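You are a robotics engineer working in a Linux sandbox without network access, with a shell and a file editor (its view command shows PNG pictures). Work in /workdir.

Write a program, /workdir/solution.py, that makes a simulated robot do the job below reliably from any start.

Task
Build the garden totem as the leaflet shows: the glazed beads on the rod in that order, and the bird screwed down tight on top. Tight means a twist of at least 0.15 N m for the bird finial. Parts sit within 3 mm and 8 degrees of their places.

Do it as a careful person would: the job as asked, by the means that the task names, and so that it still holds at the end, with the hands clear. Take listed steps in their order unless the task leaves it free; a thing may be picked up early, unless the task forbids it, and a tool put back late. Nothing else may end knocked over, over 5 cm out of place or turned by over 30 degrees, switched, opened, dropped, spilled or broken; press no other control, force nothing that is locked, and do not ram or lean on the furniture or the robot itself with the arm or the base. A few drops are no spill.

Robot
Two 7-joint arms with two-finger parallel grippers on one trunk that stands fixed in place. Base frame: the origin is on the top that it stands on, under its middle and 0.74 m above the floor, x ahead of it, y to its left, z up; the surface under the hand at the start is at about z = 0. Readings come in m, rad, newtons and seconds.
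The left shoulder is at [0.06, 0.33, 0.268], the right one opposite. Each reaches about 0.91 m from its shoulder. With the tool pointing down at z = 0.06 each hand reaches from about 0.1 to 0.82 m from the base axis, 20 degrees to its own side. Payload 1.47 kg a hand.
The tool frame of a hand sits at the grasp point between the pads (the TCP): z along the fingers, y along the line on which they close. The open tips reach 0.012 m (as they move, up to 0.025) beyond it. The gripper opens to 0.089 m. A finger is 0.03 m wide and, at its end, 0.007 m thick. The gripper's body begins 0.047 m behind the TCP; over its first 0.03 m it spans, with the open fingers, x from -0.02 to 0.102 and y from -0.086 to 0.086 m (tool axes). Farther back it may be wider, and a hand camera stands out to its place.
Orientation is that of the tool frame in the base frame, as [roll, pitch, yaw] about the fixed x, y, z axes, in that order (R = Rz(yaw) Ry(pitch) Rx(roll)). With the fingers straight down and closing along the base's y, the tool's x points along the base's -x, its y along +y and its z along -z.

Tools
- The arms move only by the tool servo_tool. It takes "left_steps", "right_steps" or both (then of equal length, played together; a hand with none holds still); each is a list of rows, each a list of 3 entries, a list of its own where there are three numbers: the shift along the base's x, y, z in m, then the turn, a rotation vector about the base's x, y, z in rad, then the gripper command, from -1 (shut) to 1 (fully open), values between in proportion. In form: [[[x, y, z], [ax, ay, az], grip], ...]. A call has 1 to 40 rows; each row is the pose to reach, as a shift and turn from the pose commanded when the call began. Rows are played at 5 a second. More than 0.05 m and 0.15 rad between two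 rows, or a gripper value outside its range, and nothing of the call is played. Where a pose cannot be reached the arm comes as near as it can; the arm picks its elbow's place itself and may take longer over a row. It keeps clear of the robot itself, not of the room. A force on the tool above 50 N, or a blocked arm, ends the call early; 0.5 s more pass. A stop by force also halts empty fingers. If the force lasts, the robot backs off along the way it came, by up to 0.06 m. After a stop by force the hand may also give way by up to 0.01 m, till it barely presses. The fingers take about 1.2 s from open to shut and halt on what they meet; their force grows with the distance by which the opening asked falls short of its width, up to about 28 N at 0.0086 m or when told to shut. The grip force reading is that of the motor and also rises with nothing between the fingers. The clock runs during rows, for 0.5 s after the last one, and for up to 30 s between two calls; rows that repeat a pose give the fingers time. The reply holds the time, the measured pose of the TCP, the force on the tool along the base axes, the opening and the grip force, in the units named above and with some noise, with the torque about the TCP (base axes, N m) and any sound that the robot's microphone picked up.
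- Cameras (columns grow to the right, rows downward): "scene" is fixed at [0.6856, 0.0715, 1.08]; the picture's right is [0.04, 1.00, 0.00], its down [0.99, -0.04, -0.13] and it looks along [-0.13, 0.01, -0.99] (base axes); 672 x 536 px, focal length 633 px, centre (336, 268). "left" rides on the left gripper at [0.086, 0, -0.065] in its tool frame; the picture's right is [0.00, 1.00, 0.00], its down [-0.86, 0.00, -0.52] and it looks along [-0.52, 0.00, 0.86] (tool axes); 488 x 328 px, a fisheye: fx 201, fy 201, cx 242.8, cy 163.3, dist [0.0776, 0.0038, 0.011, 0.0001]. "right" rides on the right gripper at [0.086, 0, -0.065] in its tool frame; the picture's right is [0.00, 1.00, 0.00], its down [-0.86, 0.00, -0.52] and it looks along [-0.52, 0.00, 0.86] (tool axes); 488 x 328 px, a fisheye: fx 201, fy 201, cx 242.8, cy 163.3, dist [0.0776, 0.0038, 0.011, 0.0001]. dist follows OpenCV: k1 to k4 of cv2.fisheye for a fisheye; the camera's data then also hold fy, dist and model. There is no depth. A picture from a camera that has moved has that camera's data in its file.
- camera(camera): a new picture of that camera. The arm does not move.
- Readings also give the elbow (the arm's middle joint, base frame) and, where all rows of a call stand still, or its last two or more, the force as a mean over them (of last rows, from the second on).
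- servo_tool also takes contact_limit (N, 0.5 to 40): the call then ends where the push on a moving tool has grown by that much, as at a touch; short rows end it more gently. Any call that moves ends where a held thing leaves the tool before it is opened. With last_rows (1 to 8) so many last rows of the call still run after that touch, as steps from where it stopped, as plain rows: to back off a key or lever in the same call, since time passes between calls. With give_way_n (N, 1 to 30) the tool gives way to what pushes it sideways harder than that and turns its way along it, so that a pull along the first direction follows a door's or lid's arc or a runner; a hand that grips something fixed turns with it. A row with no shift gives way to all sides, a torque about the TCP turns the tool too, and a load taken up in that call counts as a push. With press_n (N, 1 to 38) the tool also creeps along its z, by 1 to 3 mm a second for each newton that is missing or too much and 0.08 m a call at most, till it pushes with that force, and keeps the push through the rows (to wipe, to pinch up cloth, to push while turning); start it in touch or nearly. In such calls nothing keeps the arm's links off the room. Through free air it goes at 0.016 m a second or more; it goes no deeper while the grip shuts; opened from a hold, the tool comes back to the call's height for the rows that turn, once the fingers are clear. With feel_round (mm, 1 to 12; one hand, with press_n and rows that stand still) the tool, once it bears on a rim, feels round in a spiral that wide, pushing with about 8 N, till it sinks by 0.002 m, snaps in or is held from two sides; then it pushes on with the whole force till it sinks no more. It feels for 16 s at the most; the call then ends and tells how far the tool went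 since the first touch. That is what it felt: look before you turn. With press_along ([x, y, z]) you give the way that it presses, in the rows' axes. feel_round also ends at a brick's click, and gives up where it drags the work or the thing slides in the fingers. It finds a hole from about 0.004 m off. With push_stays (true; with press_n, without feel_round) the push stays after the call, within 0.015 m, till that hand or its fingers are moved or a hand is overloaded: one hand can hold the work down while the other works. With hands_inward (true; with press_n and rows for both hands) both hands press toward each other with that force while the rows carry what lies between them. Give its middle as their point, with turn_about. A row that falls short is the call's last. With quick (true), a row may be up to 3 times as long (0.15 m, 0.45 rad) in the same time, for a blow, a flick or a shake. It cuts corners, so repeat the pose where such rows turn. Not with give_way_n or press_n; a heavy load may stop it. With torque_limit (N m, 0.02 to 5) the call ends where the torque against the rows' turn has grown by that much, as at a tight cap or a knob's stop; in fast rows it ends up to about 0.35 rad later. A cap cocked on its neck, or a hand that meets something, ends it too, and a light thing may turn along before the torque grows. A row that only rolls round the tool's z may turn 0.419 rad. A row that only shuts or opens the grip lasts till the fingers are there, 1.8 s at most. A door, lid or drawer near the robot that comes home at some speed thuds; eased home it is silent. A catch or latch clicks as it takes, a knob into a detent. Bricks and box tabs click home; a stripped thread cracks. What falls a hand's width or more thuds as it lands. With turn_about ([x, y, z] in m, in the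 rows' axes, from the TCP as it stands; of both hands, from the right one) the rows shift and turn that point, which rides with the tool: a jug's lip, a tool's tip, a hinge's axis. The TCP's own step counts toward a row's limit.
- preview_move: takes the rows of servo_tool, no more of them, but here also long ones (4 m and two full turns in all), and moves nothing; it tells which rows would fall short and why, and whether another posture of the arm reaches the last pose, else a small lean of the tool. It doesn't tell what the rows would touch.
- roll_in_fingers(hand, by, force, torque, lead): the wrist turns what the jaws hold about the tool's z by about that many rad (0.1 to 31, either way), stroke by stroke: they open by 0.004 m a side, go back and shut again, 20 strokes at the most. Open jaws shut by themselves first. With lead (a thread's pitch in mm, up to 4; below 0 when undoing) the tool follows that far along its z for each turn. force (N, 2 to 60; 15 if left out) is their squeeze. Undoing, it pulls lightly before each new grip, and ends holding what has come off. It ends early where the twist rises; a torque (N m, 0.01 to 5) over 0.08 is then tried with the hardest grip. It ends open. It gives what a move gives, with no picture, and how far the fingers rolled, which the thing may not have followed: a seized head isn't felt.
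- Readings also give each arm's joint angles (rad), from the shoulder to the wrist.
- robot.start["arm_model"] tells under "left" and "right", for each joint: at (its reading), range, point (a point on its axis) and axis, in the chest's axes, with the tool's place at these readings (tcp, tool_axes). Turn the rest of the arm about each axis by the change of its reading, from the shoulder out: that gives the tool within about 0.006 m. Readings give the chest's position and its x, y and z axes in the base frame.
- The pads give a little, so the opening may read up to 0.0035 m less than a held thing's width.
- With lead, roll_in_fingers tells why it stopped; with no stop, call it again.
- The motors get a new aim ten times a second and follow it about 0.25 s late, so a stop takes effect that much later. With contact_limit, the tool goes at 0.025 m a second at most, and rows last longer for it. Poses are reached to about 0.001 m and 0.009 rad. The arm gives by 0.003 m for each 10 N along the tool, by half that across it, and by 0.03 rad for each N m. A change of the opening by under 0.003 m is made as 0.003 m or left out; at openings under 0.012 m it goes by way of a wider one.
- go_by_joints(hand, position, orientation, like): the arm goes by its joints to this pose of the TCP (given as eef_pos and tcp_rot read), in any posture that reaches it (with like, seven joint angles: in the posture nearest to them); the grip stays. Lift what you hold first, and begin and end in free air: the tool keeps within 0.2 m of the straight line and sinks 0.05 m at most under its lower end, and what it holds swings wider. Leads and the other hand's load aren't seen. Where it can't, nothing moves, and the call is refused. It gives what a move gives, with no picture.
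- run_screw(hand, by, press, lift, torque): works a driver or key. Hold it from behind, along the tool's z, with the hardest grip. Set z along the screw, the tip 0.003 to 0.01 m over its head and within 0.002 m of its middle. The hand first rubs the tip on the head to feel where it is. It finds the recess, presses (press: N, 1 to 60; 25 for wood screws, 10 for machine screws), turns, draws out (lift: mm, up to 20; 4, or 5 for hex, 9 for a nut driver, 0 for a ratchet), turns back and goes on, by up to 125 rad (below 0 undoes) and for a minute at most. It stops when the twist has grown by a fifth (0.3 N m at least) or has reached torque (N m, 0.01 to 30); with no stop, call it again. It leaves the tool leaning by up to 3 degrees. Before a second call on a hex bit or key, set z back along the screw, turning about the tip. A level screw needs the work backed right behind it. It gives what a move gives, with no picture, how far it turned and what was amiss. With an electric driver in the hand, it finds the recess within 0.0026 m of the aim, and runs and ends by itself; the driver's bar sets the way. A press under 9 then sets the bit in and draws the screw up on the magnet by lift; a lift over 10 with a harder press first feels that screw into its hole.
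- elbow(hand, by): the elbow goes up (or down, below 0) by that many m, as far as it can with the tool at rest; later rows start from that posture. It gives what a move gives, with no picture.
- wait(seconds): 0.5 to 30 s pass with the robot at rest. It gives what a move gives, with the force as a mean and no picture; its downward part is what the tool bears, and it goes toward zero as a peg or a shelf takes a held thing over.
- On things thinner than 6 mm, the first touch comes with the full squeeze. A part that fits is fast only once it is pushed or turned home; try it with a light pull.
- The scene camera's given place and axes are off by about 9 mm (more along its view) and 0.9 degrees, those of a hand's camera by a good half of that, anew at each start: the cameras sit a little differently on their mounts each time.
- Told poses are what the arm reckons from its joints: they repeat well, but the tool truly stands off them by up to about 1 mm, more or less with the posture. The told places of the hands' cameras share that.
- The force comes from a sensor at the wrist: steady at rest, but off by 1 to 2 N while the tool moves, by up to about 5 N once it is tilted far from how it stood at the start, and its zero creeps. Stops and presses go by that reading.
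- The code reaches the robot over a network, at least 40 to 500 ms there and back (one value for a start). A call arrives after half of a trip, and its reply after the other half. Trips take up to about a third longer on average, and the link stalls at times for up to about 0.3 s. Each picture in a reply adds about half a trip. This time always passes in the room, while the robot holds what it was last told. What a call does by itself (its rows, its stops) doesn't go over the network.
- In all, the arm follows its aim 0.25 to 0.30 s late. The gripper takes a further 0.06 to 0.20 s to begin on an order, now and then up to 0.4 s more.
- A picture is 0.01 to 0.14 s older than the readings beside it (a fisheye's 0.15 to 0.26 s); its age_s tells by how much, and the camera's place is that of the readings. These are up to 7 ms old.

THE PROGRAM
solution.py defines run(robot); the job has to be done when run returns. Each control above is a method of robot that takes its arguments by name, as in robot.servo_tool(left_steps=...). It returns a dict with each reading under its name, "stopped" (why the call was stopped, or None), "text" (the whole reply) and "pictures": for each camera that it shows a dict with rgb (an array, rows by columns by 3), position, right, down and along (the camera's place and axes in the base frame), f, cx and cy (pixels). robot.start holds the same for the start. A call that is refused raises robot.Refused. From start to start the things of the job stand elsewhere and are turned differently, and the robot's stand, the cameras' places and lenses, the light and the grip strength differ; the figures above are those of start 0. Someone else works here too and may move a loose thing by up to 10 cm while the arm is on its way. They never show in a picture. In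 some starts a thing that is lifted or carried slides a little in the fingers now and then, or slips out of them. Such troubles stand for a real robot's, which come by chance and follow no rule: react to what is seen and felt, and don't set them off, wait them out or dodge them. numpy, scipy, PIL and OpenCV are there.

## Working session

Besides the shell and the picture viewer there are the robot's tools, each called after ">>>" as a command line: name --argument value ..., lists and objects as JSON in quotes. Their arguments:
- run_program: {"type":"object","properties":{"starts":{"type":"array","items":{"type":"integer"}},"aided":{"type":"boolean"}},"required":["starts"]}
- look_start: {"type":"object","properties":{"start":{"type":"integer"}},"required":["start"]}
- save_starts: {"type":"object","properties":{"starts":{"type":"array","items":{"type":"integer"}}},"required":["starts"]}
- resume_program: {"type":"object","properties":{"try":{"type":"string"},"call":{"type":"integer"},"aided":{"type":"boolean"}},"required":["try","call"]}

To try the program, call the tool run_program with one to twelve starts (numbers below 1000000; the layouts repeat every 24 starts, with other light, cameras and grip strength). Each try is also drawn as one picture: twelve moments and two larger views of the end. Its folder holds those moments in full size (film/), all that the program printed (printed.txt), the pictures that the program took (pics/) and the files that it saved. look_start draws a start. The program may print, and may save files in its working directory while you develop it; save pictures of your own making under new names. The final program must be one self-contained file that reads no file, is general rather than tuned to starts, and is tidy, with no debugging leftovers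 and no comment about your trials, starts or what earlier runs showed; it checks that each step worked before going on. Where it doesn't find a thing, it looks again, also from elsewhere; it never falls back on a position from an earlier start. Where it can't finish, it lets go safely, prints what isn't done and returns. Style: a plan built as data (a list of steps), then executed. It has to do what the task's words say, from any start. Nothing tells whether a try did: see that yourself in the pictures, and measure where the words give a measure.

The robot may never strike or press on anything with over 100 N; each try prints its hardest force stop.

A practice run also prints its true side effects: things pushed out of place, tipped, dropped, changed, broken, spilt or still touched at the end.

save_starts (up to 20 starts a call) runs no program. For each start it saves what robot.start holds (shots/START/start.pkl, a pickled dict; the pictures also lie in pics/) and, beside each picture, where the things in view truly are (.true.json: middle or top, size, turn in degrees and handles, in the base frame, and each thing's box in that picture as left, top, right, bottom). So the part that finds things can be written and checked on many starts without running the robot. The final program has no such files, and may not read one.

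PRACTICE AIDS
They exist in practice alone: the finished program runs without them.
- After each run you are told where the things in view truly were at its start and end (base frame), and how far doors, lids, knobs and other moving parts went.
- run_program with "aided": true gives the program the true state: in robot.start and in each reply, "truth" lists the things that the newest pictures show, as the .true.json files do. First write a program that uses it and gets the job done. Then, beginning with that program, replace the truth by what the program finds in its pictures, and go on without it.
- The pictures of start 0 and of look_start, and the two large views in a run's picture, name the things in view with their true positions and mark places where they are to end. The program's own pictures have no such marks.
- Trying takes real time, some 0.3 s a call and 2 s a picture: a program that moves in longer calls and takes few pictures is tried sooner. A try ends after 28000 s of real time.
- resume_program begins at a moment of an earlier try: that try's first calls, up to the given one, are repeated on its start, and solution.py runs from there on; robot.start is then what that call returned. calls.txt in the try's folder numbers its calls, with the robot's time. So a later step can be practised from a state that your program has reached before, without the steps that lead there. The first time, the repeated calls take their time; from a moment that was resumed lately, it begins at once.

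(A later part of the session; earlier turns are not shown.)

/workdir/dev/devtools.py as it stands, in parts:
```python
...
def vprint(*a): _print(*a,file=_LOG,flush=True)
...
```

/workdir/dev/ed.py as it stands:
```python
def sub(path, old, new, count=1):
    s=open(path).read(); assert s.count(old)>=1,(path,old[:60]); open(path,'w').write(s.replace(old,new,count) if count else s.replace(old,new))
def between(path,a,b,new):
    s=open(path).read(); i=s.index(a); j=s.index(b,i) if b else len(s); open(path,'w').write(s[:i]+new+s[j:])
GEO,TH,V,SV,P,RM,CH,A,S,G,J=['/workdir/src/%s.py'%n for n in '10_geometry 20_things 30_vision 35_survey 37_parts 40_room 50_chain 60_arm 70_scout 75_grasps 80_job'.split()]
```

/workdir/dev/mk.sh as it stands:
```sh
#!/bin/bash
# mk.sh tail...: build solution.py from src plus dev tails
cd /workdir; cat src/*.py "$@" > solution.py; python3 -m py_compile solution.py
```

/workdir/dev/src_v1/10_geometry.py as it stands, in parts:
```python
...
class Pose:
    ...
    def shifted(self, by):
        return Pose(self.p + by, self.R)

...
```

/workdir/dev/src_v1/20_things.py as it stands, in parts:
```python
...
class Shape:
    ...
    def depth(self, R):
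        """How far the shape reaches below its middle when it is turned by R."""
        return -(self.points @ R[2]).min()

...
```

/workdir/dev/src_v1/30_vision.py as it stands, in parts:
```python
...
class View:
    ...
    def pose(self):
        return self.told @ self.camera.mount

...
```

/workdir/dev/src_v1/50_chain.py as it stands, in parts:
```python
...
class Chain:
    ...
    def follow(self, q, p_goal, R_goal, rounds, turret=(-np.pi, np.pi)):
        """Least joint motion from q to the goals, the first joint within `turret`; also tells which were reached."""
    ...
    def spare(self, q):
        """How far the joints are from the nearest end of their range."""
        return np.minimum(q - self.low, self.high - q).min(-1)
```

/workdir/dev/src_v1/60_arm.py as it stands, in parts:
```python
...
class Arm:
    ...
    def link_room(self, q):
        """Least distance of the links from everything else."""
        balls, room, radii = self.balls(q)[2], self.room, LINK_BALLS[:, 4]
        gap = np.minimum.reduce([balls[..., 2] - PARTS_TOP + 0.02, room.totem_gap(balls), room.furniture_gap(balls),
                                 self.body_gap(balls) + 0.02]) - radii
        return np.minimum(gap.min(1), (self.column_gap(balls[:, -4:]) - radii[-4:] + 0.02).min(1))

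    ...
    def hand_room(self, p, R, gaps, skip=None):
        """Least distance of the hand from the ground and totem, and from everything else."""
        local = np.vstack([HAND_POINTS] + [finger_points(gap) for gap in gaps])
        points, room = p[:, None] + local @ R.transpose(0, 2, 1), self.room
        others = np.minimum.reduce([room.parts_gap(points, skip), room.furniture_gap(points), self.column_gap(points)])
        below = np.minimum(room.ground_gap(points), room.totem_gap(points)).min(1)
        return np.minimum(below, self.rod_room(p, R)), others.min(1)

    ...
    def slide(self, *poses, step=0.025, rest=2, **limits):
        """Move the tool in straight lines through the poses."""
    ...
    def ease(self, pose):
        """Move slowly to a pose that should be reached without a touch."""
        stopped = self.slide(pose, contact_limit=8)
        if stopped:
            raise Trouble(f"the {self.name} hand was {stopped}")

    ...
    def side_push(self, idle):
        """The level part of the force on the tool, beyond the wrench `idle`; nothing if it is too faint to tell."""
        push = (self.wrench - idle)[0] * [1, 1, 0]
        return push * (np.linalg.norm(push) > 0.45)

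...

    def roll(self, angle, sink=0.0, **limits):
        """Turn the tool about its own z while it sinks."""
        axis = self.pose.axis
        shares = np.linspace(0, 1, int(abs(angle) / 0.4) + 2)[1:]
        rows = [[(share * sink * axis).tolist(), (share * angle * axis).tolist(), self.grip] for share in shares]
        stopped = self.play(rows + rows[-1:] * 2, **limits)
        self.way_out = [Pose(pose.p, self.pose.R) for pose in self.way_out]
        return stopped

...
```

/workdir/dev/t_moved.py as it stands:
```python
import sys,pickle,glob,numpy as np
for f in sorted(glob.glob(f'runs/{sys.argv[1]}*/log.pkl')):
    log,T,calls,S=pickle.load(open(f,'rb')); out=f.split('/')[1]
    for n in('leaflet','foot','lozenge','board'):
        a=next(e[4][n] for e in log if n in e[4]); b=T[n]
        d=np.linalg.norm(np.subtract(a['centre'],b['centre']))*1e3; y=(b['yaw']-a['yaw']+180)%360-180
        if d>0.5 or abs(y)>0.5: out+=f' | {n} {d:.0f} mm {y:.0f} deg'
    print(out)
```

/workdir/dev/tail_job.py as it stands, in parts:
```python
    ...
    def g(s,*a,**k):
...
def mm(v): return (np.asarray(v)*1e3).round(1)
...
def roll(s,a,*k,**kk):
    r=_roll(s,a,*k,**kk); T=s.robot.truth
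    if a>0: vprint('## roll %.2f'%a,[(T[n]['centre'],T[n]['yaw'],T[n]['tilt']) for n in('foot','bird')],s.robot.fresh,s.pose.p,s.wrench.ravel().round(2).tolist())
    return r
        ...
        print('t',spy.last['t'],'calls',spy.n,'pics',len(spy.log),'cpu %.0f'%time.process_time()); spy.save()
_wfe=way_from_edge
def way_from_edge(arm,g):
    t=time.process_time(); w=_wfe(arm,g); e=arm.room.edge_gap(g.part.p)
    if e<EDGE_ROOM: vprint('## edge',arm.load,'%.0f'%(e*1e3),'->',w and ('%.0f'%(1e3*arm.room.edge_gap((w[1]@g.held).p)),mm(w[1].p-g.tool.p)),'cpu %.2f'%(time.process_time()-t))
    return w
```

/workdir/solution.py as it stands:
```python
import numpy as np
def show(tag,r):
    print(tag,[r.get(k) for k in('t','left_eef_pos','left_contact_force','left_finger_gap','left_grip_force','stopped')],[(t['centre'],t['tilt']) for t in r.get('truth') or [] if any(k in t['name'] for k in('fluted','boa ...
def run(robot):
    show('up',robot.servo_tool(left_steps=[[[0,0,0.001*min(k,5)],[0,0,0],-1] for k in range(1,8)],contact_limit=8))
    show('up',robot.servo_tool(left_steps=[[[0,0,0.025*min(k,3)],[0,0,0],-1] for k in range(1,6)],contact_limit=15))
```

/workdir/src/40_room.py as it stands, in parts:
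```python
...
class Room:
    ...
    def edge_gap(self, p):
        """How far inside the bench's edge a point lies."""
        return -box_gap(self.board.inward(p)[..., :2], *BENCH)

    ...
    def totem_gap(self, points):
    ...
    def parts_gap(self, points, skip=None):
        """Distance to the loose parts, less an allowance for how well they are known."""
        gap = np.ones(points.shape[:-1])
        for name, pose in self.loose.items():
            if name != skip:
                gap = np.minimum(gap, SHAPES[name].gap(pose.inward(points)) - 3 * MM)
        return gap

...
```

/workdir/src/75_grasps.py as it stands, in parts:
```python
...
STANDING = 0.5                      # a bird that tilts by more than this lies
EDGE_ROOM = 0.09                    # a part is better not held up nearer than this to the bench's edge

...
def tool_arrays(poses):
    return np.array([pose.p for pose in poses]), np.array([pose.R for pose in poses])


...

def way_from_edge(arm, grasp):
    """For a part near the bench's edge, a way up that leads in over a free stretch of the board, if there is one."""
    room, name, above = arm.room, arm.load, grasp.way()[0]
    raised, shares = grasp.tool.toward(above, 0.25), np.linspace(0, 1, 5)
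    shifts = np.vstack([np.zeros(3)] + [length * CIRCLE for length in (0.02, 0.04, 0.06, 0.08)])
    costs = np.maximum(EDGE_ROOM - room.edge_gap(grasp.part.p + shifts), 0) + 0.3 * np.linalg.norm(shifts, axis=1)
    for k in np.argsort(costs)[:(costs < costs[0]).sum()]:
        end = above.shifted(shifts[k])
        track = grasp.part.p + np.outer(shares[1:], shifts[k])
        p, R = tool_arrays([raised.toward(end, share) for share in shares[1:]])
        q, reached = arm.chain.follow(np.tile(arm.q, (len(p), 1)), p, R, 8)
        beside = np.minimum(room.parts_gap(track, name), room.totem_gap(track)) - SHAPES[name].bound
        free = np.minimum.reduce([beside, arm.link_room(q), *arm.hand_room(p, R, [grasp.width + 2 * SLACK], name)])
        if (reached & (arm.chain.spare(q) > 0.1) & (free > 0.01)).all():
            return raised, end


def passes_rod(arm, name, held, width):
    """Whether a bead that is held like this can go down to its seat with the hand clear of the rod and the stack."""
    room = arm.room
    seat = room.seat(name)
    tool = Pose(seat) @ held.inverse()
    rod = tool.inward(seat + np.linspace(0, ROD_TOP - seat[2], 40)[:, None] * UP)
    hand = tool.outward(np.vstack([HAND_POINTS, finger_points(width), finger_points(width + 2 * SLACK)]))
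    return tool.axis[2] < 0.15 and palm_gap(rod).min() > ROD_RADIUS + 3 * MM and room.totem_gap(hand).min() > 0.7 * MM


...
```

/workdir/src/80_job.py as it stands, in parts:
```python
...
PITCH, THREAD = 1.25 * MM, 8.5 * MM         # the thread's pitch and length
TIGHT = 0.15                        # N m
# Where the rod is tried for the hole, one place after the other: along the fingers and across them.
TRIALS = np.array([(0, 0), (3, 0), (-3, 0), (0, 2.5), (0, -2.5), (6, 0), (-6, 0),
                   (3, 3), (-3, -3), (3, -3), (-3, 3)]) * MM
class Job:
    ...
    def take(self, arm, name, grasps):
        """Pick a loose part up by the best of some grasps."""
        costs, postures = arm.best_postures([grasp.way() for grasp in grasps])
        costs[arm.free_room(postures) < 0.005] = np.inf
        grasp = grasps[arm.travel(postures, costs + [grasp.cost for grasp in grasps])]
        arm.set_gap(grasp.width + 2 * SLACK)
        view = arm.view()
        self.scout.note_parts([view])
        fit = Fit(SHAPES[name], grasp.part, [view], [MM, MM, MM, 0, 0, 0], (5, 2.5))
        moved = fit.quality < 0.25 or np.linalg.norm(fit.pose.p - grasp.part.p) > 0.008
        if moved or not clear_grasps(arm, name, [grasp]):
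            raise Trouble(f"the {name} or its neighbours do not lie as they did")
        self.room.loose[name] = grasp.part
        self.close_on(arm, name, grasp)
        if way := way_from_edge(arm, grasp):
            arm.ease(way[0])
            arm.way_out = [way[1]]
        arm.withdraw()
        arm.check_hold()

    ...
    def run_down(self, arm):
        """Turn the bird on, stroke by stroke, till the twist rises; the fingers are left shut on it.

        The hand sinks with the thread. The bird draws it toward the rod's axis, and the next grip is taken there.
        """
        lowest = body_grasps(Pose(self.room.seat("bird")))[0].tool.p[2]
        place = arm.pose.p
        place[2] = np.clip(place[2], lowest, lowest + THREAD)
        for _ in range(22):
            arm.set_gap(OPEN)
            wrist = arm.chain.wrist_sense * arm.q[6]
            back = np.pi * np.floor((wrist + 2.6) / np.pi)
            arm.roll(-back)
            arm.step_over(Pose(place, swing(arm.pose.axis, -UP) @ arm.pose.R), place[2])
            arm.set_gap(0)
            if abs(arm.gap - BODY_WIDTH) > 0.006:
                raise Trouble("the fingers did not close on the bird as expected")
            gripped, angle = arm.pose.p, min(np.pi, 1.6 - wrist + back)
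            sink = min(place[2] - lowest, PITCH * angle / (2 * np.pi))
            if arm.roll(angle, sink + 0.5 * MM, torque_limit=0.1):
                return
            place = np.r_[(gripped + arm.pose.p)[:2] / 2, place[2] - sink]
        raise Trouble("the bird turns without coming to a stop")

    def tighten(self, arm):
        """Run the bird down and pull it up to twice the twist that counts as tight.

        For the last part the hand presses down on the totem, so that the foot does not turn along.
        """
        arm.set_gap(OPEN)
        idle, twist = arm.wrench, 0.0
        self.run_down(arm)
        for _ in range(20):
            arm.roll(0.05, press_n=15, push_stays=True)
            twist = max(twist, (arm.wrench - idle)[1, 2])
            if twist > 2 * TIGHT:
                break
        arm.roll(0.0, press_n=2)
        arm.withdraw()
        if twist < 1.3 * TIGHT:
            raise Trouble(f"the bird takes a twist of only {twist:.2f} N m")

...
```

>>> resume_program --try "036_start229" --call 243 --aided true

```text
start 229: the program ran to its end; ended at 410 s after 2 calls; force stops 0; side effects: totem flower on the floor; picture: runs/041_start229/film.png
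truly, at the start (base frame, m): ribbed drum bead middle [0.113, 0.133, 0.019], turned -38.0 degrees; disc bead middle [0.78, 0.327, 0.017], turned -56.0 degrees; ball bead middle [0.618, 0.295, 0.032], turned -165.0 degrees; fluted bead middle [0.525, 0.341, 0.021], turned -141.0 degrees; cone bead middle [0.229, 0.15, 0.029], turned 73.0 degrees; barrel bead middle [0.5, 0.037, 0.017], turned 169.0 degrees; bird finial middle [0.397, 0.356, 0.021], turned -40.0 degrees; totem foot middle [0.46, 0.185, 0.12], turned -180.0 degrees; garden totem leaflet middle [0.448, -0.123, 0.133], turned 175.0 degrees; totem ware board middle [0.46, 0.205, 0.006], turned -180.0 degrees; lozenge bead middle [0.705, 0.135, 0.029], turned -180.0 degrees
truly, at the end (base frame, m): ribbed drum bead middle [0.459, 0.18, 0.063], turned -97.0 degrees; disc bead middle [0.459, 0.18, 0.09], turned 3.0 degrees; ball bead middle [0.459, 0.18, 0.118], turned -150.0 degrees; fluted bead middle [0.384, 0.918, -0.731], turned -40.0 degrees; cone bead middle [0.228, 0.146, 0.029], turned 73.0 degrees; barrel bead middle [0.5, 0.037, 0.017], turned 169.0 degrees; bird finial middle [0.397, 0.355, 0.018], turned -48.0 degrees; totem ware board middle [0.459, 0.2, 0.006], turned 180.0 degrees; totem foot middle [0.459, 0.181, 0.12], turned 180.0 degrees; lozenge bead middle [0.704, 0.13, 0.029], turned 180.0 degrees; garden totem leaflet middle [0.448, -0.123, 0.133], turned 175.0 degrees
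up [405.4, [0.525, 0.3405, 0.0413], [-0.3, 0.7, 0.8], 0.02, 1.2, 'stopped in row 1 (left hand): the held thing left the tool; the commanded pose is now the measured one'] [([0.385, 0.917, -0.729], 4), ([0.459, 0.2, 0.006], 0)]
up [409.5, [0.525, 0.3403, 0.1165], [0.3, 1.0, 0.6], 0.0, 17.3, None] [([0.384, 0.918, -0.731], 0), ([0.459, 0.2, 0.006], 0)]
```

```bash
cd /workdir && python - <<'E'
exec(open('dev/ed.py').read())
sub(G,'EDGE_ROOM = 0.09 ','EDGE_ROOM = 0.11 ')
between(G,'def way_from_edge','def passes_rod','''def way_from_edge(arm, grasp):
    """For a part gripped near the bench's edge, poses that bring it in low over a free stretch of the board."""
    room, name, part, shape = arm.room, arm.load, grasp.part, SHAPES[arm.load]
    if room.edge_gap(part.p) > EDGE_ROOM:
        return []
    raised = grasp.tool.shifted((0.006 + max(BOARD[2] + shape.depth(part.R) - part.p[2], 0)) * UP)
    shifts = np.vstack([np.zeros(3)] + [length * CIRCLE for length in np.linspace(0.02, 0.1, 5)])
    tracks = shifts[:, None] * np.linspace(0, 1, 7)[1:, None]
    beside = np.minimum(room.parts_gap(part.p + tracks, name), room.totem_gap(part.p + tracks)) - shape.bound
    costs = (np.maximum(EDGE_ROOM - room.edge_gap(part.p + shifts), 0) + np.maximum(0.025 - beside[:, -1], 0)
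             + 0.3 * np.linalg.norm(shifts, axis=1))
    costs[1:][beside[1:].min(1) < 0.008] = np.inf
    for k in np.argsort(costs)[:(costs < costs[0]).sum()]:
        p, R = tool_arrays([raised.shifted(by) for by in tracks[k]] + [grasp.way()[0].shifted(shifts[k])])
        below, others = arm.hand_room(p, R, [grasp.width + 2 * SLACK], name)
        if below.min() > 0.005 and others.min() > 0.012:
            q, reached = arm.chain.follow(np.tile(arm.q, (len(p), 1)), p, R, 8)
            if (reached & (arm.chain.spare(q) > 0.1) & (arm.link_room(q) > 0.5 * TRAVEL_ROOM)).all():
                return [raised, raised, raised.shifted(shifts[k])]
    return []


''')
sub(J,'''            arm.ease(way[0])
            arm.way_out = [way[1]]
''','''            arm.slide(*way, contact_limit=8)
            arm.way_out = [grasp.way()[0].shifted((arm.pose.p - grasp.tool.p) * [1, 1, 0])]
''')
between('dev/tail_job.py','_wfe=way_from_edge',None,'''_wfe=way_from_edge
def way_from_edge(arm,g):
    t=time.process_time(); w=_wfe(arm,g); e=arm.room.edge_gap(g.part.p)
    if e<EDGE_ROOM: vprint('## edge',arm.load,'%.0f'%(e*1e3),'->',w and ('%.0f'%(1e3*arm.room.edge_gap((w[-1]@g.held).p)),mm(w[-1].p-g.tool.p).tolist()),'cpu %.2f'%(time.process_time()-t))
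    return w
''')
E
dev/mk.sh dev/devtools.py dev/tail_job.py; awk 'length>120{print FILENAME": "FNR": "length}' src/*.py
```

```text
(no output)
```

>>> run_program --starts '[232,235,239,231,237,230]' --aided true

```text
start 232: the program ran to its end; ended at 903 s after 444 calls; force stops 0; side effects: none; picture: runs/042_start232/film.png
truly, at the start (base frame, m): ribbed drum bead middle [0.58, 0.05, 0.031], turned -10.0 degrees; disc bead middle [0.361, -0.162, 0.02], turned -144.0 degrees; ball bead middle [0.502, -0.167, 0.032], turned 91.0 degrees; fluted bead middle [0.593, 0.238, 0.021], turned -173.0 degrees; cone bead middle [0.617, -0.082, 0.022], turned 121.0 degrees; barrel bead middle [0.577, -0.376, 0.013], turned 99.0 degrees; bird finial middle [0.456, 0.161, 0.026], turned -3.0 degrees; lozenge bead middle [0.385, -0.255, 0.029], turned 90.0 degrees; totem foot middle [0.435, -0.01, 0.12], turned 90.0 degrees; totem ware board middle [0.455, -0.01, 0.006], turned 90.0 degrees; garden totem leaflet middle [0.193, 0.004, 0.133], turned 88.0 degrees
truly, at the end (base frame, m): ribbed drum bead middle [0.435, -0.01, 0.063], turned -70.0 degrees; disc bead middle [0.436, -0.01, 0.09], turned -158.0 degrees; ball bead middle [0.436, -0.009, 0.118], turned 136.0 degrees; fluted bead middle [0.436, -0.01, 0.147], turned 142.0 degrees; cone bead middle [0.436, -0.009, 0.172], turned 118.0 degrees; barrel bead middle [0.435, -0.009, 0.202], turned 28.0 degrees; bird finial middle [0.435, -0.01, 0.242], turned 85.0 degrees
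Trouble in the step 'put the disc bead on the rod': the disc has slipped out of the fingers
The totem is built and the bird is tight.
t 902.6 calls 442 pics 58 cpu 31

start 235: the program ran to its end; ended at 960 s after 406 calls; force stops 0; side effects: none; picture: runs/042_start235/film.png
truly, at the start (base frame, m): ribbed drum bead middle [0.444, 0.365, 0.026], turned -96.0 degrees; disc bead middle [0.826, 0.349, 0.019], turned -126.0 degrees; ball bead middle [0.683, 0.081, 0.032], turned 116.0 degrees; fluted bead middle [0.294, 0.237, 0.021], turned -74.0 degrees; cone bead middle [0.598, 0.337, 0.029], turned -89.0 degrees; barrel bead middle [0.756, 0.215, 0.025], turned -49.0 degrees; bird finial middle [0.322, 0.308, 0.026], turned -15.0 degrees; totem foot middle [0.56, 0.185, 0.12], turned -180.0 degrees; totem ware board middle [0.56, 0.205, 0.006], turned -180.0 degrees
truly, at the end (base frame, m): ribbed drum bead middle [0.561, 0.184, 0.063], turned -150.0 degrees; disc bead middle [0.561, 0.184, 0.09], turned -108.0 degrees; ball bead middle [0.561, 0.184, 0.118], turned 164.0 degrees; fluted bead middle [0.561, 0.185, 0.147], turned 0.0 degrees; cone bead middle [0.561, 0.185, 0.172], turned -66.0 degrees; barrel bead middle [0.561, 0.184, 0.202], turned -81.0 degrees; bird finial middle [0.561, 0.184, 0.242], turned 25.0 degrees; garden totem leaflet middle [0.581, -0.111, 0.133], turned -174.0 degrees
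The totem is built and the bird is tight.
t 959.7 calls 406 pics 56 cpu 28

start 239: the program ran to its end; ended at 802 s after 424 calls; force stops 0; side effects: none; picture: runs/042_start239/film.png
truly, at the start (base frame, m): ribbed drum bead middle [0.523, 0.234, 0.031], turned 94.0 degrees; disc bead middle [0.534, -0.338, 0.015], turned 17.0 degrees; ball bead middle [0.322, -0.154, 0.032], turned -63.0 degrees; fluted bead middle [0.298, 0.248, 0.016], turned -24.0 degrees; cone bead middle [0.607, -0.014, 0.025], turned 145.0 degrees; barrel bead middle [0.287, -0.05, 0.017], turned -77.0 degrees; bird finial middle [0.624, 0.222, 0.014], turned 65.0 degrees; totem foot middle [0.435, -0.01, 0.12], turned 90.0 degrees; garden totem leaflet middle [0.168, -0.023, 0.133], turned 92.0 degrees; lozenge bead middle [0.385, -0.255, 0.029], turned 90.0 degrees; totem ware board middle [0.455, -0.01, 0.006], turned 90.0 degrees
truly, at the end (base frame, m): ribbed drum bead middle [0.436, -0.009, 0.063], turned -11.0 degrees; disc bead middle [0.436, -0.01, 0.09], turned -114.0 degrees; ball bead middle [0.436, -0.009, 0.118], turned -124.0 degrees; fluted bead middle [0.435, -0.01, 0.147], turned 158.0 degrees; cone bead middle [0.436, -0.009, 0.172], turned -139.0 degrees; barrel bead middle [0.434, -0.009, 0.202], turned 128.0 degrees; bird finial middle [0.435, -0.01, 0.242], turned 85.0 degrees
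The totem is built and the bird is tight.
t 802.0 calls 421 pics 55 cpu 23

start 231: the program ran to its end; ended at 884 s after 445 calls; force stops 0; side effects: none; picture: runs/042_start231/film.png
truly, at the start (base frame, m): ribbed drum bead middle [0.7, 0.08, 0.031], turned 133.0 degrees; disc bead middle [0.7, 0.197, 0.02], turned -145.0 degrees; ball bead middle [0.739, 0.368, 0.02], turned -72.0 degrees; fluted bead middle [0.342, 0.314, 0.021], turned -122.0 degrees; cone bead middle [0.528, 0.367, 0.023], turned -21.0 degrees; barrel bead middle [0.819, 0.329, 0.025], turned -72.0 degrees; bird finial middle [0.305, 0.184, 0.026], turned 91.0 degrees; garden totem leaflet middle [0.594, -0.112, 0.133], turned -169.0 degrees; totem foot middle [0.56, 0.185, 0.12], turned 180.0 degrees; totem ware board middle [0.56, 0.205, 0.006], turned 180.0 degrees
truly, at the end (base frame, m): ribbed drum bead middle [0.562, 0.185, 0.063], turned -152.0 degrees; disc bead middle [0.562, 0.185, 0.09], turned 126.0 degrees; ball bead middle [0.562, 0.185, 0.118], turned -88.0 degrees; fluted bead middle [0.561, 0.186, 0.147], turned 163.0 degrees; cone bead middle [0.562, 0.186, 0.172], turned -75.0 degrees; barrel bead middle [0.563, 0.185, 0.202], turned -45.0 degrees; bird finial middle [0.562, 0.185, 0.242], turned 52.0 degrees; garden totem leaflet middle [0.594, -0.112, 0.133], turned -169.0 degrees
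The totem is built and the bird is tight.
t 883.7 calls 445 pics 58 cpu 29

start 237: the program ran to its end; ended at 868 s after 439 calls; force stops 0; side effects: none; picture: runs/042_start237/film.png
truly, at the start (base frame, m): ribbed drum bead middle [0.551, 0.322, 0.031], turned -8.0 degrees; disc bead middle [0.334, -0.04, 0.02], turned -8.0 degrees; ball bead middle [0.57, 0.051, 0.032], turned 42.0 degrees; fluted bead middle [0.426, 0.364, 0.021], turned -114.0 degrees; cone bead middle [0.431, -0.034, 0.029], turned 29.0 degrees; barrel bead middle [0.552, 0.13, 0.025], turned 160.0 degrees; bird finial middle [0.621, 0.225, 0.015], turned -29.0 degrees; lozenge bead middle [0.385, -0.155, 0.029], turned 90.0 degrees; garden totem leaflet middle [0.181, 0.033, 0.133], turned 91.0 degrees; totem foot middle [0.435, 0.09, 0.12], turned 90.0 degrees; totem ware board middle [0.455, 0.09, 0.006], turned 90.0 degrees
truly, at the end (base frame, m): ribbed drum bead middle [0.436, 0.09, 0.063], turned 23.0 degrees; disc bead middle [0.435, 0.09, 0.09], turned -42.0 degrees; ball bead middle [0.435, 0.09, 0.118], turned 27.0 degrees; fluted bead middle [0.436, 0.091, 0.147], turned -26.0 degrees; cone bead middle [0.436, 0.09, 0.172], turned 13.0 degrees; barrel bead middle [0.435, 0.089, 0.202], turned 144.0 degrees; bird finial middle [0.436, 0.09, 0.242], turned 104.0 degrees
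Trouble in the step 'put the fluted bead on the rod': the fingers did not close on the fluted as expected
The totem is built and the bird is tight.
t 867.8 calls 436 pics 58 cpu 30

start 230: the program ran to its end; ended at 836 s after 431 calls; force stops 0; side effects: none; picture: runs/042_start230/film.png
truly, at the start (base frame, m): ribbed drum bead middle [0.647, -0.091, 0.031], turned 69.0 degrees; disc bead middle [0.17, -0.274, 0.02], turned 173.0 degrees; ball bead middle [0.448, -0.322, 0.032], turned -158.0 degrees; fluted bead middle [0.7, -0.356, 0.017], turned 78.0 degrees; cone bead middle [0.539, -0.363, 0.023], turned 156.0 degrees; barrel bead middle [0.372, -0.327, 0.025], turned -132.0 degrees; bird finial middle [0.767, -0.119, 0.017], turned -75.0 degrees; garden totem leaflet middle [0.433, 0.126, 0.133], turned -6.0 degrees; totem foot middle [0.44, -0.185, 0.12], turned 0.0 degrees; totem ware board middle [0.44, -0.205, 0.006], turned 0.0 degrees; lozenge bead middle [0.195, -0.135, 0.029], turned 0.0 degrees
truly, at the end (base frame, m): ribbed drum bead middle [0.44, -0.185, 0.063], turned 84.0 degrees; disc bead middle [0.44, -0.187, 0.09], turned 175.0 degrees; ball bead middle [0.441, -0.186, 0.118], turned -159.0 degrees; fluted bead middle [0.441, -0.185, 0.147], turned 124.0 degrees; cone bead middle [0.441, -0.186, 0.172], turned -169.0 degrees; barrel bead middle [0.44, -0.185, 0.202], turned -163.0 degrees; bird finial middle [0.441, -0.186, 0.242], turned -171.0 degrees; garden totem leaflet middle [0.433, 0.126, 0.133], turned -6.0 degrees
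The totem is built and the bird is tight.
t 836.0 calls 431 pics 58 cpu 28
```

```bash
cd /workdir && for d in runs/042_*; do echo "== $d"; awk '/^## edge/{e=$0; getline; s=($0 ~ /stopped/)?" STOP":""; print e s}' $d/log.txt; done; python dev/t_moved.py 042; grep -B7 -A1 -m1 "did not close" runs/042_start237/log.txt | cut -c1-170 | sed 's/T=\[[^]]*\]//'; for d in runs/042_*; do grep "^## roll 0.05" $d/log.txt | tail -1 | grep -o '\[[^][]*\]$'; done
```

```text
== runs/042_start230
## edge ball 68 -> ('83', [14.1, 14.1, 6.0]) cpu 0.01
## edge fluted 36 -> ('113', [-20.7, 77.3, 18.2]) cpu 0.01
## edge cone 28 -> ('108', [0.0, 80.0, 18.0]) cpu 0.01
## edge barrel 63 -> ('115', [-30.0, 52.0, 6.0]) cpu 0.01
== runs/042_start231
## edge ball 20 -> ('120', [0.0, -100.0, 17.3]) cpu 0.01
## edge fluted 76 -> ('110', [20.0, -34.6, 6.0]) cpu 0.01
## edge cone 22 -> ('109', [-50.0, -86.6, 18.5]) cpu 0.01
## edge barrel 59 -> ('119', [0.0, -60.0, 6.0]) cpu 0.01
## edge bird 94 -> ('113', [5.2, -19.3, 6.0]) cpu 0.01
== runs/042_start232
## edge drum 61 -> ('104', [-42.4, 42.4, 6.0]) cpu 0.01
## edge fluted 48 -> ('106', [-58.0, -15.5, 7.2]) cpu 0.01
## edge cone 23 -> ('120', [-96.6, -25.9, 17.6]) cpu 0.01
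## edge barrel 63 -> ('115', [-52.0, 30.0, 17.2]) cpu 0.01
== runs/042_start235
## edge drum 25 -> ('105', [0.0, -80.0, 16.3]) cpu 0.01
## edge disc 40 -> ('118', [20.7, -77.3, 17.0]) cpu 0.01
## edge cone 53 -> ('109', [56.6, -56.6, 6.0]) cpu 0.01
## edge bird 82 -> ('120', [10.4, -38.6, 6.0]) cpu 0.01
== runs/042_start237
## edge drum 89 -> ('109', [-20.0, 0.0, 6.0]) cpu 0.01
## edge disc 95 -> [] cpu 0.02
## edge ball 70 -> ('120', [-50.0, -86.6, 6.0]) cpu 0.01
## edge barrel 88 -> ('108', [-20.0, 34.6, 6.0]) cpu 0.01
## edge bird 19 -> ('115', [-96.6, 25.9, 16.1]) cpu 0.01
== runs/042_start239
## edge disc 105 -> [] cpu 0.00
## edge cone 33 -> ('104', [-70.7, -70.7, 18.8]) cpu 0.01
## edge bird 15 -> ('111', [-96.6, 25.9, 18.3]) cpu 0.01
042_start230 | foot 1 mm 0 deg
042_start231 | foot 2 mm 0 deg
042_start232
042_start235 | foot 1 mm 0 deg
042_start237 | foot 1 mm 0 deg
042_start239 | foot 1 mm 0 deg
   [191] go_by l t=368.4 p=[0.4264, 0.3631, 0.1168] F=[0.5, 0.5, 0.5]  gap=0.0608 g=0.1 [ 2.15 -0.43 -1.95  2.15 -0.67  1.46 -0.21] dq=0.05 
   [192] servo l t=369.9 p=[0.4264, 0.3631, 0.1167] F=[0.5, 0.5, 0.4]  gap=0.0689 g=0.1   
   [193] servo l t=370.9 p=[0.4264, 0.3631, 0.1167] F=[0.4, 0.4, 0.4]  gap=0.0689 g=0.0   
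   [194] pic 34 left take fluted
## grasp fluted left [9.   0.58] cost 2.0 prefit q 0.47 [ 0.  -0.8  0.9]
   [195] servo l t=375.3 p=[0.4265, 0.3624, 0.0421] F=[0.4, 0.6, 0.5]  gap=0.0689 g=0.0   
   [196] servo l t=377.6 p=[0.4265, 0.3624, 0.042] F=[0.4, 0.5, 0.4]  gap=0.0 g=14.2   
Trouble in the step 'put the fluted bead on the rod': the fingers did not close on the fluted as expected
   [197] servo l t=379.8 p=[0.4264, 0.3624, 0.042] F=[0.3, 0.5, 0.4]  gap=0.0689 g=0.0   
[-0.3, 2.9, 14.4, -0.01, 0.15, 0.35]
[-5.1, 2.1, 14.8, -0.12, -0.05, 0.34]
[-4.5, -4.5, 14.9, -0.11, -0.01, 0.34]
[-3.5, 0.4, 14.2, 0.1, -0.02, 0.32]
[-3.2, -3.0, 15.2, -0.18, 0.09, 0.33]
[-2.7, -2.3, 14.6, 0.02, -0.04, 0.33]
```

```bash
cd /workdir && dev/mk.sh && cp solution.py dev/final_v3.py && wc -l solution.py && awk 'length>120{print FILENAME": "FNR": "length}' solution.py; grep -nE "truth|pickle|vprint|open\(" solution.py
```

```text
1923 solution.py
```

>>> run_program --starts '[240,241,242,243,244,245,246,247,248,249,250,251]'

```text
start 240: the program ran to its end; ended at 861 s after 426 calls; force stops 0; side effects: none; picture: runs/043_start240/film.png
truly, at the start (base frame, m): ribbed drum bead middle [0.613, 0.242, 0.026], turned -73.0 degrees; disc bead middle [0.532, -0.253, 0.02], turned -142.0 degrees; ball bead middle [0.28, -0.08, 0.023], turned -84.0 degrees; fluted bead middle [0.492, 0.288, 0.021], turned 75.0 degrees; cone bead middle [0.61, 0.093, 0.024], turned -113.0 degrees; barrel bead middle [0.404, -0.075, 0.025], turned 92.0 degrees; bird finial middle [0.391, 0.366, 0.015], turned 44.0 degrees; lozenge bead middle [0.385, -0.205, 0.029], turned 90.0 degrees; totem foot middle [0.435, 0.04, 0.12], turned 90.0 degrees; totem ware board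 middle [0.455, 0.04, 0.006], turned 90.0 degrees; garden totem leaflet middle [0.165, 0.035, 0.133], turned 91.0 degrees
truly, at the end (base frame, m): ribbed drum bead middle [0.436, 0.04, 0.063], turned 140.0 degrees; disc bead middle [0.437, 0.04, 0.09], turned -157.0 degrees; ball bead middle [0.436, 0.041, 0.118], turned -168.0 degrees; fluted bead middle [0.437, 0.041, 0.147], turned 145.0 degrees; cone bead middle [0.437, 0.04, 0.172], turned 156.0 degrees; barrel bead middle [0.436, 0.04, 0.202], turned 66.0 degrees; bird finial middle [0.436, 0.04, 0.242], turned 96.0 degrees
The totem is built and the bird is tight.

start 241: the program ran to its end; ended at 743 s after 398 calls; force stops 0; side effects: none; picture: runs/043_start241/film.png
truly, at the start (base frame, m): ribbed drum bead middle [0.413, 0.119, 0.031], turned 1.0 degrees; disc bead middle [0.473, -0.263, 0.02], turned -179.0 degrees; ball bead middle [0.572, -0.274, 0.032], turned 88.0 degrees; fluted bead middle [0.516, 0.31, 0.017], turned -151.0 degrees; cone bead middle [0.517, 0.174, 0.029], turned -89.0 degrees; barrel bead middle [0.501, 0.104, 0.025], turned -41.0 degrees; bird finial middle [0.407, 0.252, 0.026], turned -137.0 degrees; totem foot middle [0.435, -0.01, 0.12], turned 90.0 degrees; totem ware board middle [0.455, -0.01, 0.006], turned 90.0 degrees; lozenge bead middle [0.385, -0.255, 0.029], turned 90.0 degrees; garden totem leaflet middle [0.174, -0.04, 0.133], turned 86.0 degrees
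truly, at the end (base frame, m): ribbed drum bead middle [0.436, -0.009, 0.063], turned 161.0 degrees; disc bead middle [0.435, -0.009, 0.09], turned 165.0 degrees; ball bead middle [0.435, -0.01, 0.118], turned 78.0 degrees; fluted bead middle [0.435, -0.01, 0.147], turned -39.0 degrees; cone bead middle [0.436, -0.009, 0.172], turned -120.0 degrees; barrel bead middle [0.436, -0.01, 0.202], turned 4.0 degrees; bird finial middle [0.436, -0.01, 0.242], turned 70.0 degrees
The totem is built and the bird is tight.

start 242: the program ran to its end; ended at 818 s after 453 calls; force stops 0; side effects: none; picture: runs/043_start242/film.png
truly, at the start (base frame, m): ribbed drum bead middle [0.485, 0.332, 0.031], turned 82.0 degrees; disc bead middle [0.67, 0.359, 0.016], turned 79.0 degrees; ball bead middle [0.719, 0.247, 0.032], turned 160.0 degrees; fluted bead middle [0.372, 0.22, 0.021], turned -106.0 degrees; cone bead middle [0.572, 0.316, 0.029], turned 148.0 degrees; barrel bead middle [0.895, 0.284, 0.013], turned -115.0 degrees; bird finial middle [0.212, 0.172, 0.014], turned 12.0 degrees; garden totem leaflet middle [0.567, -0.101, 0.133], turned -171.0 degrees; totem foot middle [0.56, 0.185, 0.12], turned 180.0 degrees; totem ware board middle [0.56, 0.205, 0.006], turned 180.0 degrees
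truly, at the end (base frame, m): ribbed drum bead middle [0.561, 0.185, 0.063], turned 120.0 degrees; disc bead middle [0.562, 0.185, 0.09], turned 76.0 degrees; ball bead middle [0.56, 0.185, 0.118], turned 158.0 degrees; fluted bead middle [0.561, 0.185, 0.147], turned -58.0 degrees; cone bead middle [0.561, 0.186, 0.172], turned -171.0 degrees; barrel bead middle [0.561, 0.186, 0.202], turned 159.0 degrees; bird finial middle [0.56, 0.185, 0.242], turned 40.0 degrees; garden totem leaflet middle [0.567, -0.101, 0.133], turned -171.0 degrees
Trouble in the step 'put the fluted bead on the rod': the fluted has slipped out of the fingers
Trouble in the step 'put the cone bead on the rod': the cone has slipped out of the fingers
Trouble in the step 'put the cone bead on the rod': the cone has slipped out of the fingers
The totem is built and the bird is tight.

start 243: the program ran to its end; ended at 926 s after 425 calls; force stops 0; side effects: none; picture: runs/043_start243/film.png
truly, at the start (base frame, m): ribbed drum bead middle [0.426, 0.362, 0.026], turned -92.0 degrees; disc bead middle [0.842, 0.341, 0.02], turned 107.0 degrees; ball bead middle [0.62, 0.07, 0.032], turned -81.0 degrees; fluted bead middle [0.574, 0.351, 0.019], turned -117.0 degrees; cone bead middle [0.437, 0.146, 0.029], turned 162.0 degrees; barrel bead middle [0.684, 0.223, 0.025], turned -160.0 degrees; bird finial middle [0.319, 0.201, 0.026], turned -130.0 degrees; garden totem leaflet middle [0.591, -0.125, 0.133], turned -177.0 degrees; totem foot middle [0.56, 0.185, 0.12], turned -180.0 degrees; totem ware board middle [0.56, 0.205, 0.006], turned -180.0 degrees; lozenge bead middle [0.805, 0.135, 0.029], turned -180.0 degrees
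truly, at the end (base frame, m): ribbed drum bead middle [0.56, 0.185, 0.063], turned -127.0 degrees; disc bead middle [0.562, 0.185, 0.09], turned 62.0 degrees; ball bead middle [0.56, 0.185, 0.118], turned -51.0 degrees; fluted bead middle [0.561, 0.185, 0.147], turned -161.0 degrees; cone bead middle [0.561, 0.184, 0.172], turned 176.0 degrees; barrel bead middle [0.561, 0.185, 0.202], turned -160.0 degrees; bird finial middle [0.56, 0.185, 0.242], turned 36.0 degrees; garden totem leaflet middle [0.591, -0.125, 0.133], turned -177.0 degrees
The totem is built and the bird is tight.

start 244: the program ran to its end; ended at 882 s after 446 calls; force stops 0; side effects: none; picture: runs/043_start244/film.png
truly, at the start (base frame, m): ribbed drum bead middle [0.574, 0.005, 0.031], turned -110.0 degrees; disc bead middle [0.537, -0.328, 0.018], turned -131.0 degrees; ball bead middle [0.62, -0.144, 0.02], turned -62.0 degrees; fluted bead middle [0.397, 0.149, 0.021], turned 107.0 degrees; cone bead middle [0.414, 0.33, 0.017], turned -139.0 degrees; barrel bead middle [0.477, -0.131, 0.025], turned 144.0 degrees; bird finial middle [0.334, 0.276, 0.026], turned -76.0 degrees; totem foot middle [0.435, -0.01, 0.12], turned 90.0 degrees; totem ware board middle [0.455, -0.01, 0.006], turned 90.0 degrees; garden totem leaflet middle [0.168, -0.045, 0.133], turned 89.0 degrees; lozenge bead middle [0.385, -0.255, 0.029], turned 90.0 degrees
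truly, at the end (base frame, m): ribbed drum bead middle [0.437, -0.009, 0.063], turned -111.0 degrees; disc bead middle [0.437, -0.008, 0.09], turned 99.0 degrees; ball bead middle [0.438, -0.008, 0.118], turned 23.0 degrees; fluted bead middle [0.437, -0.009, 0.147], turned 60.0 degrees; cone bead middle [0.438, -0.008, 0.172], turned -159.0 degrees; barrel bead middle [0.438, -0.008, 0.202], turned 129.0 degrees; bird finial middle [0.437, -0.008, 0.242], turned -97.0 degrees
Trouble in the step 'put the fluted bead on the rod': the fluted has slipped out of the fingers
Trouble in the step 'put the cone bead on the rod': neither hand can get at the cone
The totem is built and the bird is tight.

start 245: the program ran to its end; ended at 811 s after 411 calls; force stops 0; side effects: none; picture: runs/043_start245/film.png
truly, at the start (base frame, m): ribbed drum bead middle [0.5, 0.068, 0.031], turned 127.0 degrees; disc bead middle [0.584, -0.282, 0.02], turned 110.0 degrees; ball bead middle [0.499, -0.302, 0.032], turned 2.0 degrees; fluted bead middle [0.473, 0.184, 0.021], turned -21.0 degrees; cone bead middle [0.583, -0.125, 0.029], turned -8.0 degrees; barrel bead middle [0.572, -0.403, 0.025], turned -125.0 degrees; bird finial middle [0.349, 0.073, 0.026], turned 47.0 degrees; garden totem leaflet middle [0.176, -0.009, 0.133], turned 92.0 degrees; totem foot middle [0.435, -0.11, 0.12], turned 90.0 degrees; totem ware board middle [0.455, -0.11, 0.006], turned 90.0 degrees; lozenge bead middle [0.385, -0.355, 0.029], turned 90.0 degrees
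truly, at the end (base frame, m): ribbed drum bead middle [0.435, -0.108, 0.063], turned -23.0 degrees; disc bead middle [0.436, -0.109, 0.09], turned 124.0 degrees; ball bead middle [0.436, -0.108, 0.118], turned -47.0 degrees; fluted bead middle [0.436, -0.109, 0.147], turned -53.0 degrees; cone bead middle [0.436, -0.108, 0.172], turned 25.0 degrees; barrel bead middle [0.436, -0.109, 0.202], turned -34.0 degrees; bird finial middle [0.436, -0.109, 0.242], turned 76.0 degrees
The totem is built and the bird is tight.

start 246: the program ran to its end; ended at 888 s after 411 calls; force stops 0; side effects: none; picture: runs/043_start246/film.png
truly, at the start (base frame, m): ribbed drum bead middle [0.501, 0.149, 0.031], turned 128.0 degrees; disc bead middle [0.594, -0.239, 0.02], turned 162.0 degrees; ball bead middle [0.472, -0.162, 0.032], turned 138.0 degrees; fluted bead middle [0.589, 0.068, 0.021], turned -81.0 degrees; cone bead middle [0.56, -0.09, 0.029], turned 93.0 degrees; barrel bead middle [0.565, -0.378, 0.013], turned -5.0 degrees; bird finial middle [0.285, 0.263, 0.014], turned 18.0 degrees; lozenge bead middle [0.385, -0.255, 0.029], turned 90.0 degrees; garden totem leaflet middle [0.173, -0.004, 0.133], turned 87.0 degrees; totem foot middle [0.435, -0.01, 0.12], turned 90.0 degrees; totem ware board middle [0.455, -0.01, 0.006], turned 90.0 degrees
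truly, at the end (base frame, m): ribbed drum bead middle [0.436, -0.01, 0.063], turned 106.0 degrees; disc bead middle [0.435, -0.009, 0.09], turned 161.0 degrees; ball bead middle [0.436, -0.009, 0.118], turned 124.0 degrees; fluted bead middle [0.435, -0.01, 0.147], turned -67.0 degrees; cone bead middle [0.435, -0.01, 0.172], turned 110.0 degrees; barrel bead middle [0.435, -0.009, 0.202], turned -70.0 degrees; bird finial middle [0.435, -0.009, 0.242], turned -77.0 degrees
Trouble in the step 'put the ball bead on the rod': the fingers did not close on the ball as expected
The totem is built and the bird is tight.

start 247: the program ran to its end; ended at 967 s after 412 calls; force stops 0; side effects: none; picture: runs/043_start247/film.png
truly, at the start (base frame, m): ribbed drum bead middle [0.613, 0.267, 0.026], turned -57.0 degrees; disc bead middle [0.585, -0.085, 0.02], turned -114.0 degrees; ball bead middle [0.331, -0.029, 0.032], turned 102.0 degrees; fluted bead middle [0.55, 0.061, 0.021], turned 92.0 degrees; cone bead middle [0.58, 0.385, 0.029], turned -87.0 degrees; barrel bead middle [0.524, -0.249, 0.017], turned 166.0 degrees; bird finial middle [0.393, 0.384, 0.026], turned 174.0 degrees; totem foot middle [0.435, 0.09, 0.12], turned 90.0 degrees; totem ware board middle [0.455, 0.09, 0.006], turned 90.0 degrees; lozenge bead middle [0.385, -0.155, 0.029], turned 90.0 degrees; garden totem leaflet middle [0.187, 0.012, 0.133], turned 89.0 degrees
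truly, at the end (base frame, m): ribbed drum bead middle [0.436, 0.09, 0.063], turned 162.0 degrees; disc bead middle [0.436, 0.092, 0.09], turned -114.0 degrees; ball bead middle [0.437, 0.091, 0.118], turned 43.0 degrees; fluted bead middle [0.437, 0.091, 0.147], turned 92.0 degrees; cone bead middle [0.437, 0.091, 0.172], turned -62.0 degrees; barrel bead middle [0.436, 0.091, 0.202], turned 117.0 degrees; bird finial middle [0.436, 0.091, 0.242], turned 104.0 degrees
The totem is built and the bird is tight.

start 248: the program ran to its end; ended at 777 s after 413 calls; force stops 0; side effects: none; picture: runs/043_start248/film.png
truly, at the start (base frame, m): ribbed drum bead middle [0.773, -0.218, 0.025], turned -167.0 degrees; disc bead middle [0.324, -0.341, 0.02], turned -168.0 degrees; ball bead middle [0.544, -0.317, 0.032], turned 135.0 degrees; fluted bead middle [0.688, -0.32, 0.021], turned 135.0 degrees; cone bead middle [0.645, -0.14, 0.029], turned -168.0 degrees; barrel bead middle [0.183, -0.309, 0.025], turned 83.0 degrees; bird finial middle [0.761, -0.136, 0.02], turned -32.0 degrees; garden totem leaflet middle [0.46, 0.124, 0.133], turned -2.0 degrees; totem foot middle [0.44, -0.185, 0.12], turned 0.0 degrees; totem ware board middle [0.44, -0.205, 0.006], turned 0.0 degrees; lozenge bead middle [0.195, -0.135, 0.029], turned 0.0 degrees
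truly, at the end (base frame, m): ribbed drum bead middle [0.441, -0.186, 0.063], turned 148.0 degrees; disc bead middle [0.44, -0.185, 0.09], turned -168.0 degrees; ball bead middle [0.44, -0.185, 0.118], turned 105.0 degrees; fluted bead middle [0.441, -0.185, 0.147], turned 150.0 degrees; cone bead middle [0.44, -0.185, 0.172], turned 176.0 degrees; barrel bead middle [0.441, -0.186, 0.202], turned 128.0 degrees; bird finial middle [0.44, -0.185, 0.242], turned -31.0 degrees; garden totem leaflet middle [0.46, 0.124, 0.133], turned -2.0 degrees
The totem is built and the bird is tight.

start 249: the program ran to its end; ended at 941 s after 403 calls; force stops 0; side effects: none; picture: runs/043_start249/film.png
truly, at the start (base frame, m): ribbed drum bead middle [0.338, 0.343, 0.031], turned 130.0 degrees; disc bead middle [0.692, 0.358, 0.016], turned 90.0 degrees; ball bead middle [0.693, 0.213, 0.032], turned -130.0 degrees; fluted bead middle [0.284, 0.249, 0.021], turned 123.0 degrees; cone bead middle [0.458, 0.331, 0.029], turned -165.0 degrees; barrel bead middle [0.559, 0.341, 0.025], turned 153.0 degrees; bird finial middle [0.402, 0.167, 0.026], turned 35.0 degrees; garden totem leaflet middle [0.597, -0.114, 0.133], turned 177.0 degrees; totem foot middle [0.56, 0.185, 0.12], turned 180.0 degrees; totem ware board middle [0.56, 0.205, 0.006], turned 180.0 degrees
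truly, at the end (base frame, m): ribbed drum bead middle [0.562, 0.185, 0.063], turned -57.0 degrees; disc bead middle [0.561, 0.185, 0.09], turned 89.0 degrees; ball bead middle [0.561, 0.186, 0.118], turned -132.0 degrees; fluted bead middle [0.562, 0.185, 0.147], turned -147.0 degrees; cone bead middle [0.561, 0.185, 0.172], turned -122.0 degrees; barrel bead middle [0.562, 0.185, 0.202], turned -164.0 degrees; bird finial middle [0.561, 0.185, 0.242], turned 43.0 degrees; garden totem leaflet middle [0.597, -0.114, 0.133], turned 177.0 degrees
The totem is built and the bird is tight.

start 250: the program ran to its end; ended at 821 s after 420 calls; force stops 0; side effects: none; picture: runs/043_start250/film.png
truly, at the start (base frame, m): ribbed drum bead middle [0.574, 0.129, 0.031], turned 36.0 degrees; disc bead middle [0.465, -0.045, 0.02], turned 164.0 degrees; ball bead middle [0.619, -0.031, 0.022], turned 175.0 degrees; fluted bead middle [0.47, 0.327, 0.021], turned -142.0 degrees; cone bead middle [0.4, 0.25, 0.029], turned 90.0 degrees; barrel bead middle [0.575, 0.239, 0.025], turned -131.0 degrees; bird finial middle [0.3, 0.314, 0.016], turned 77.0 degrees; totem foot middle [0.435, 0.09, 0.12], turned 90.0 degrees; totem ware board middle [0.455, 0.09, 0.006], turned 90.0 degrees; lozenge bead middle [0.385, -0.155, 0.029], turned 90.0 degrees; garden totem leaflet middle [0.169, 0.025, 0.133], turned 92.0 degrees
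truly, at the end (base frame, m): ribbed drum bead middle [0.436, 0.091, 0.063], turned 36.0 degrees; disc bead middle [0.435, 0.091, 0.09], turned 164.0 degrees; ball bead middle [0.436, 0.09, 0.118], turned -174.0 degrees; fluted bead middle [0.435, 0.09, 0.147], turned -128.0 degrees; cone bead middle [0.435, 0.089, 0.172], turned 90.0 degrees; barrel bead middle [0.435, 0.09, 0.202], turned -101.0 degrees; bird finial middle [0.435, 0.09, 0.242], turned 116.0 degrees
The totem is built and the bird is tight.

start 251: the program ran to its end; ended at 937 s after 424 calls; force stops 0; side effects: none; picture: runs/043_start251/film.png
truly, at the start (base frame, m): ribbed drum bead middle [0.615, 0.367, 0.026], turned -36.0 degrees; disc bead middle [0.494, -0.2, 0.02], turned -175.0 degrees; ball bead middle [0.593, -0.154, 0.032], turned 84.0 degrees; fluted bead middle [0.484, 0.392, 0.021], turned -108.0 degrees; cone bead middle [0.611, 0.181, 0.024], turned 111.0 degrees; barrel bead middle [0.472, -0.113, 0.025], turned -140.0 degrees; bird finial middle [0.581, 0.065, 0.026], turned -31.0 degrees; garden totem leaflet middle [0.185, 0.015, 0.133], turned 87.0 degrees; lozenge bead middle [0.385, -0.155, 0.029], turned 90.0 degrees; totem foot middle [0.435, 0.09, 0.12], turned 90.0 degrees; totem ware board middle [0.455, 0.09, 0.006], turned 90.0 degrees
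truly, at the end (base frame, m): ribbed drum bead middle [0.437, 0.089, 0.063], turned -22.0 degrees; disc bead middle [0.437, 0.089, 0.09], turned -175.0 degrees; ball bead middle [0.437, 0.089, 0.118], turned -96.0 degrees; fluted bead middle [0.437, 0.089, 0.147], turned -152.0 degrees; cone bead middle [0.437, 0.089, 0.172], turned 54.0 degrees; barrel bead middle [0.437, 0.088, 0.202], turned -71.0 degrees; bird finial middle [0.436, 0.089, 0.242], turned 24.0 degrees
Trouble in the step 'screw the bird down tight': the fingers did not close on the bird as expected
The totem is built and the bird is tight.
```

```bash
cd /workdir && rm -rf dev/src_v3 && cp -r src dev/src_v3 && python - <<'E'
exec(open('dev/ed.py').read())
sub(A,'''    def roll(self, angle, sink=0.0, **limits):
        """Turn the tool about its own z while it sinks."""
''','''    def roll(self, angle, shift=np.zeros(3), **limits):
        """Turn the tool about its own z while it shifts."""
''')
sub(A,'(share * sink * axis).tolist()','(share * shift).tolist()')
sub(J,'arm.roll(angle, sink + 0.5 * MM, torque_limit=0.1)','arm.roll(angle, (sink + 0.5 * MM) * arm.pose.axis, torque_limit=0.1)')
sub(J,'''        For the last part the hand presses down on the totem, so that the foot does not turn along.
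''','''        For the last part the hand presses down on the totem, so that the foot does not turn along, and gives way to
        any push from the side, so that the foot does not creep.
''')
sub(J,'arm.roll(0.05, press_n=15, push_stays=True)','arm.roll(0.05, GIVE * arm.side_push(idle), press_n=15, push_stays=True)')
sub(J,'''TIGHT = 0.15                        # N m
''','''TIGHT = 0.15                        # N m
GIVE = 0.15 * MM                    # how far the arm bends sideways for each newton
''')
E
grep -n "\.roll(" src/*.py; dev/mk.sh dev/devtools.py dev/tail_job.py; awk 'length>120{print FILENAME": "FNR": "length}' src/*.py
```

```text
src/30_vision.py:111:        sides = np.roll(corners, -1, 0) - corners
src/80_job.py:217:            arm.roll(-back)
src/80_job.py:224:            if arm.roll(angle, (sink + 0.5 * MM) * arm.pose.axis, torque_limit=0.1):
src/80_job.py:239:            arm.roll(0.05, GIVE * arm.side_push(idle), press_n=15, push_stays=True)
src/80_job.py:243:        arm.roll(0.0, press_n=2)
```

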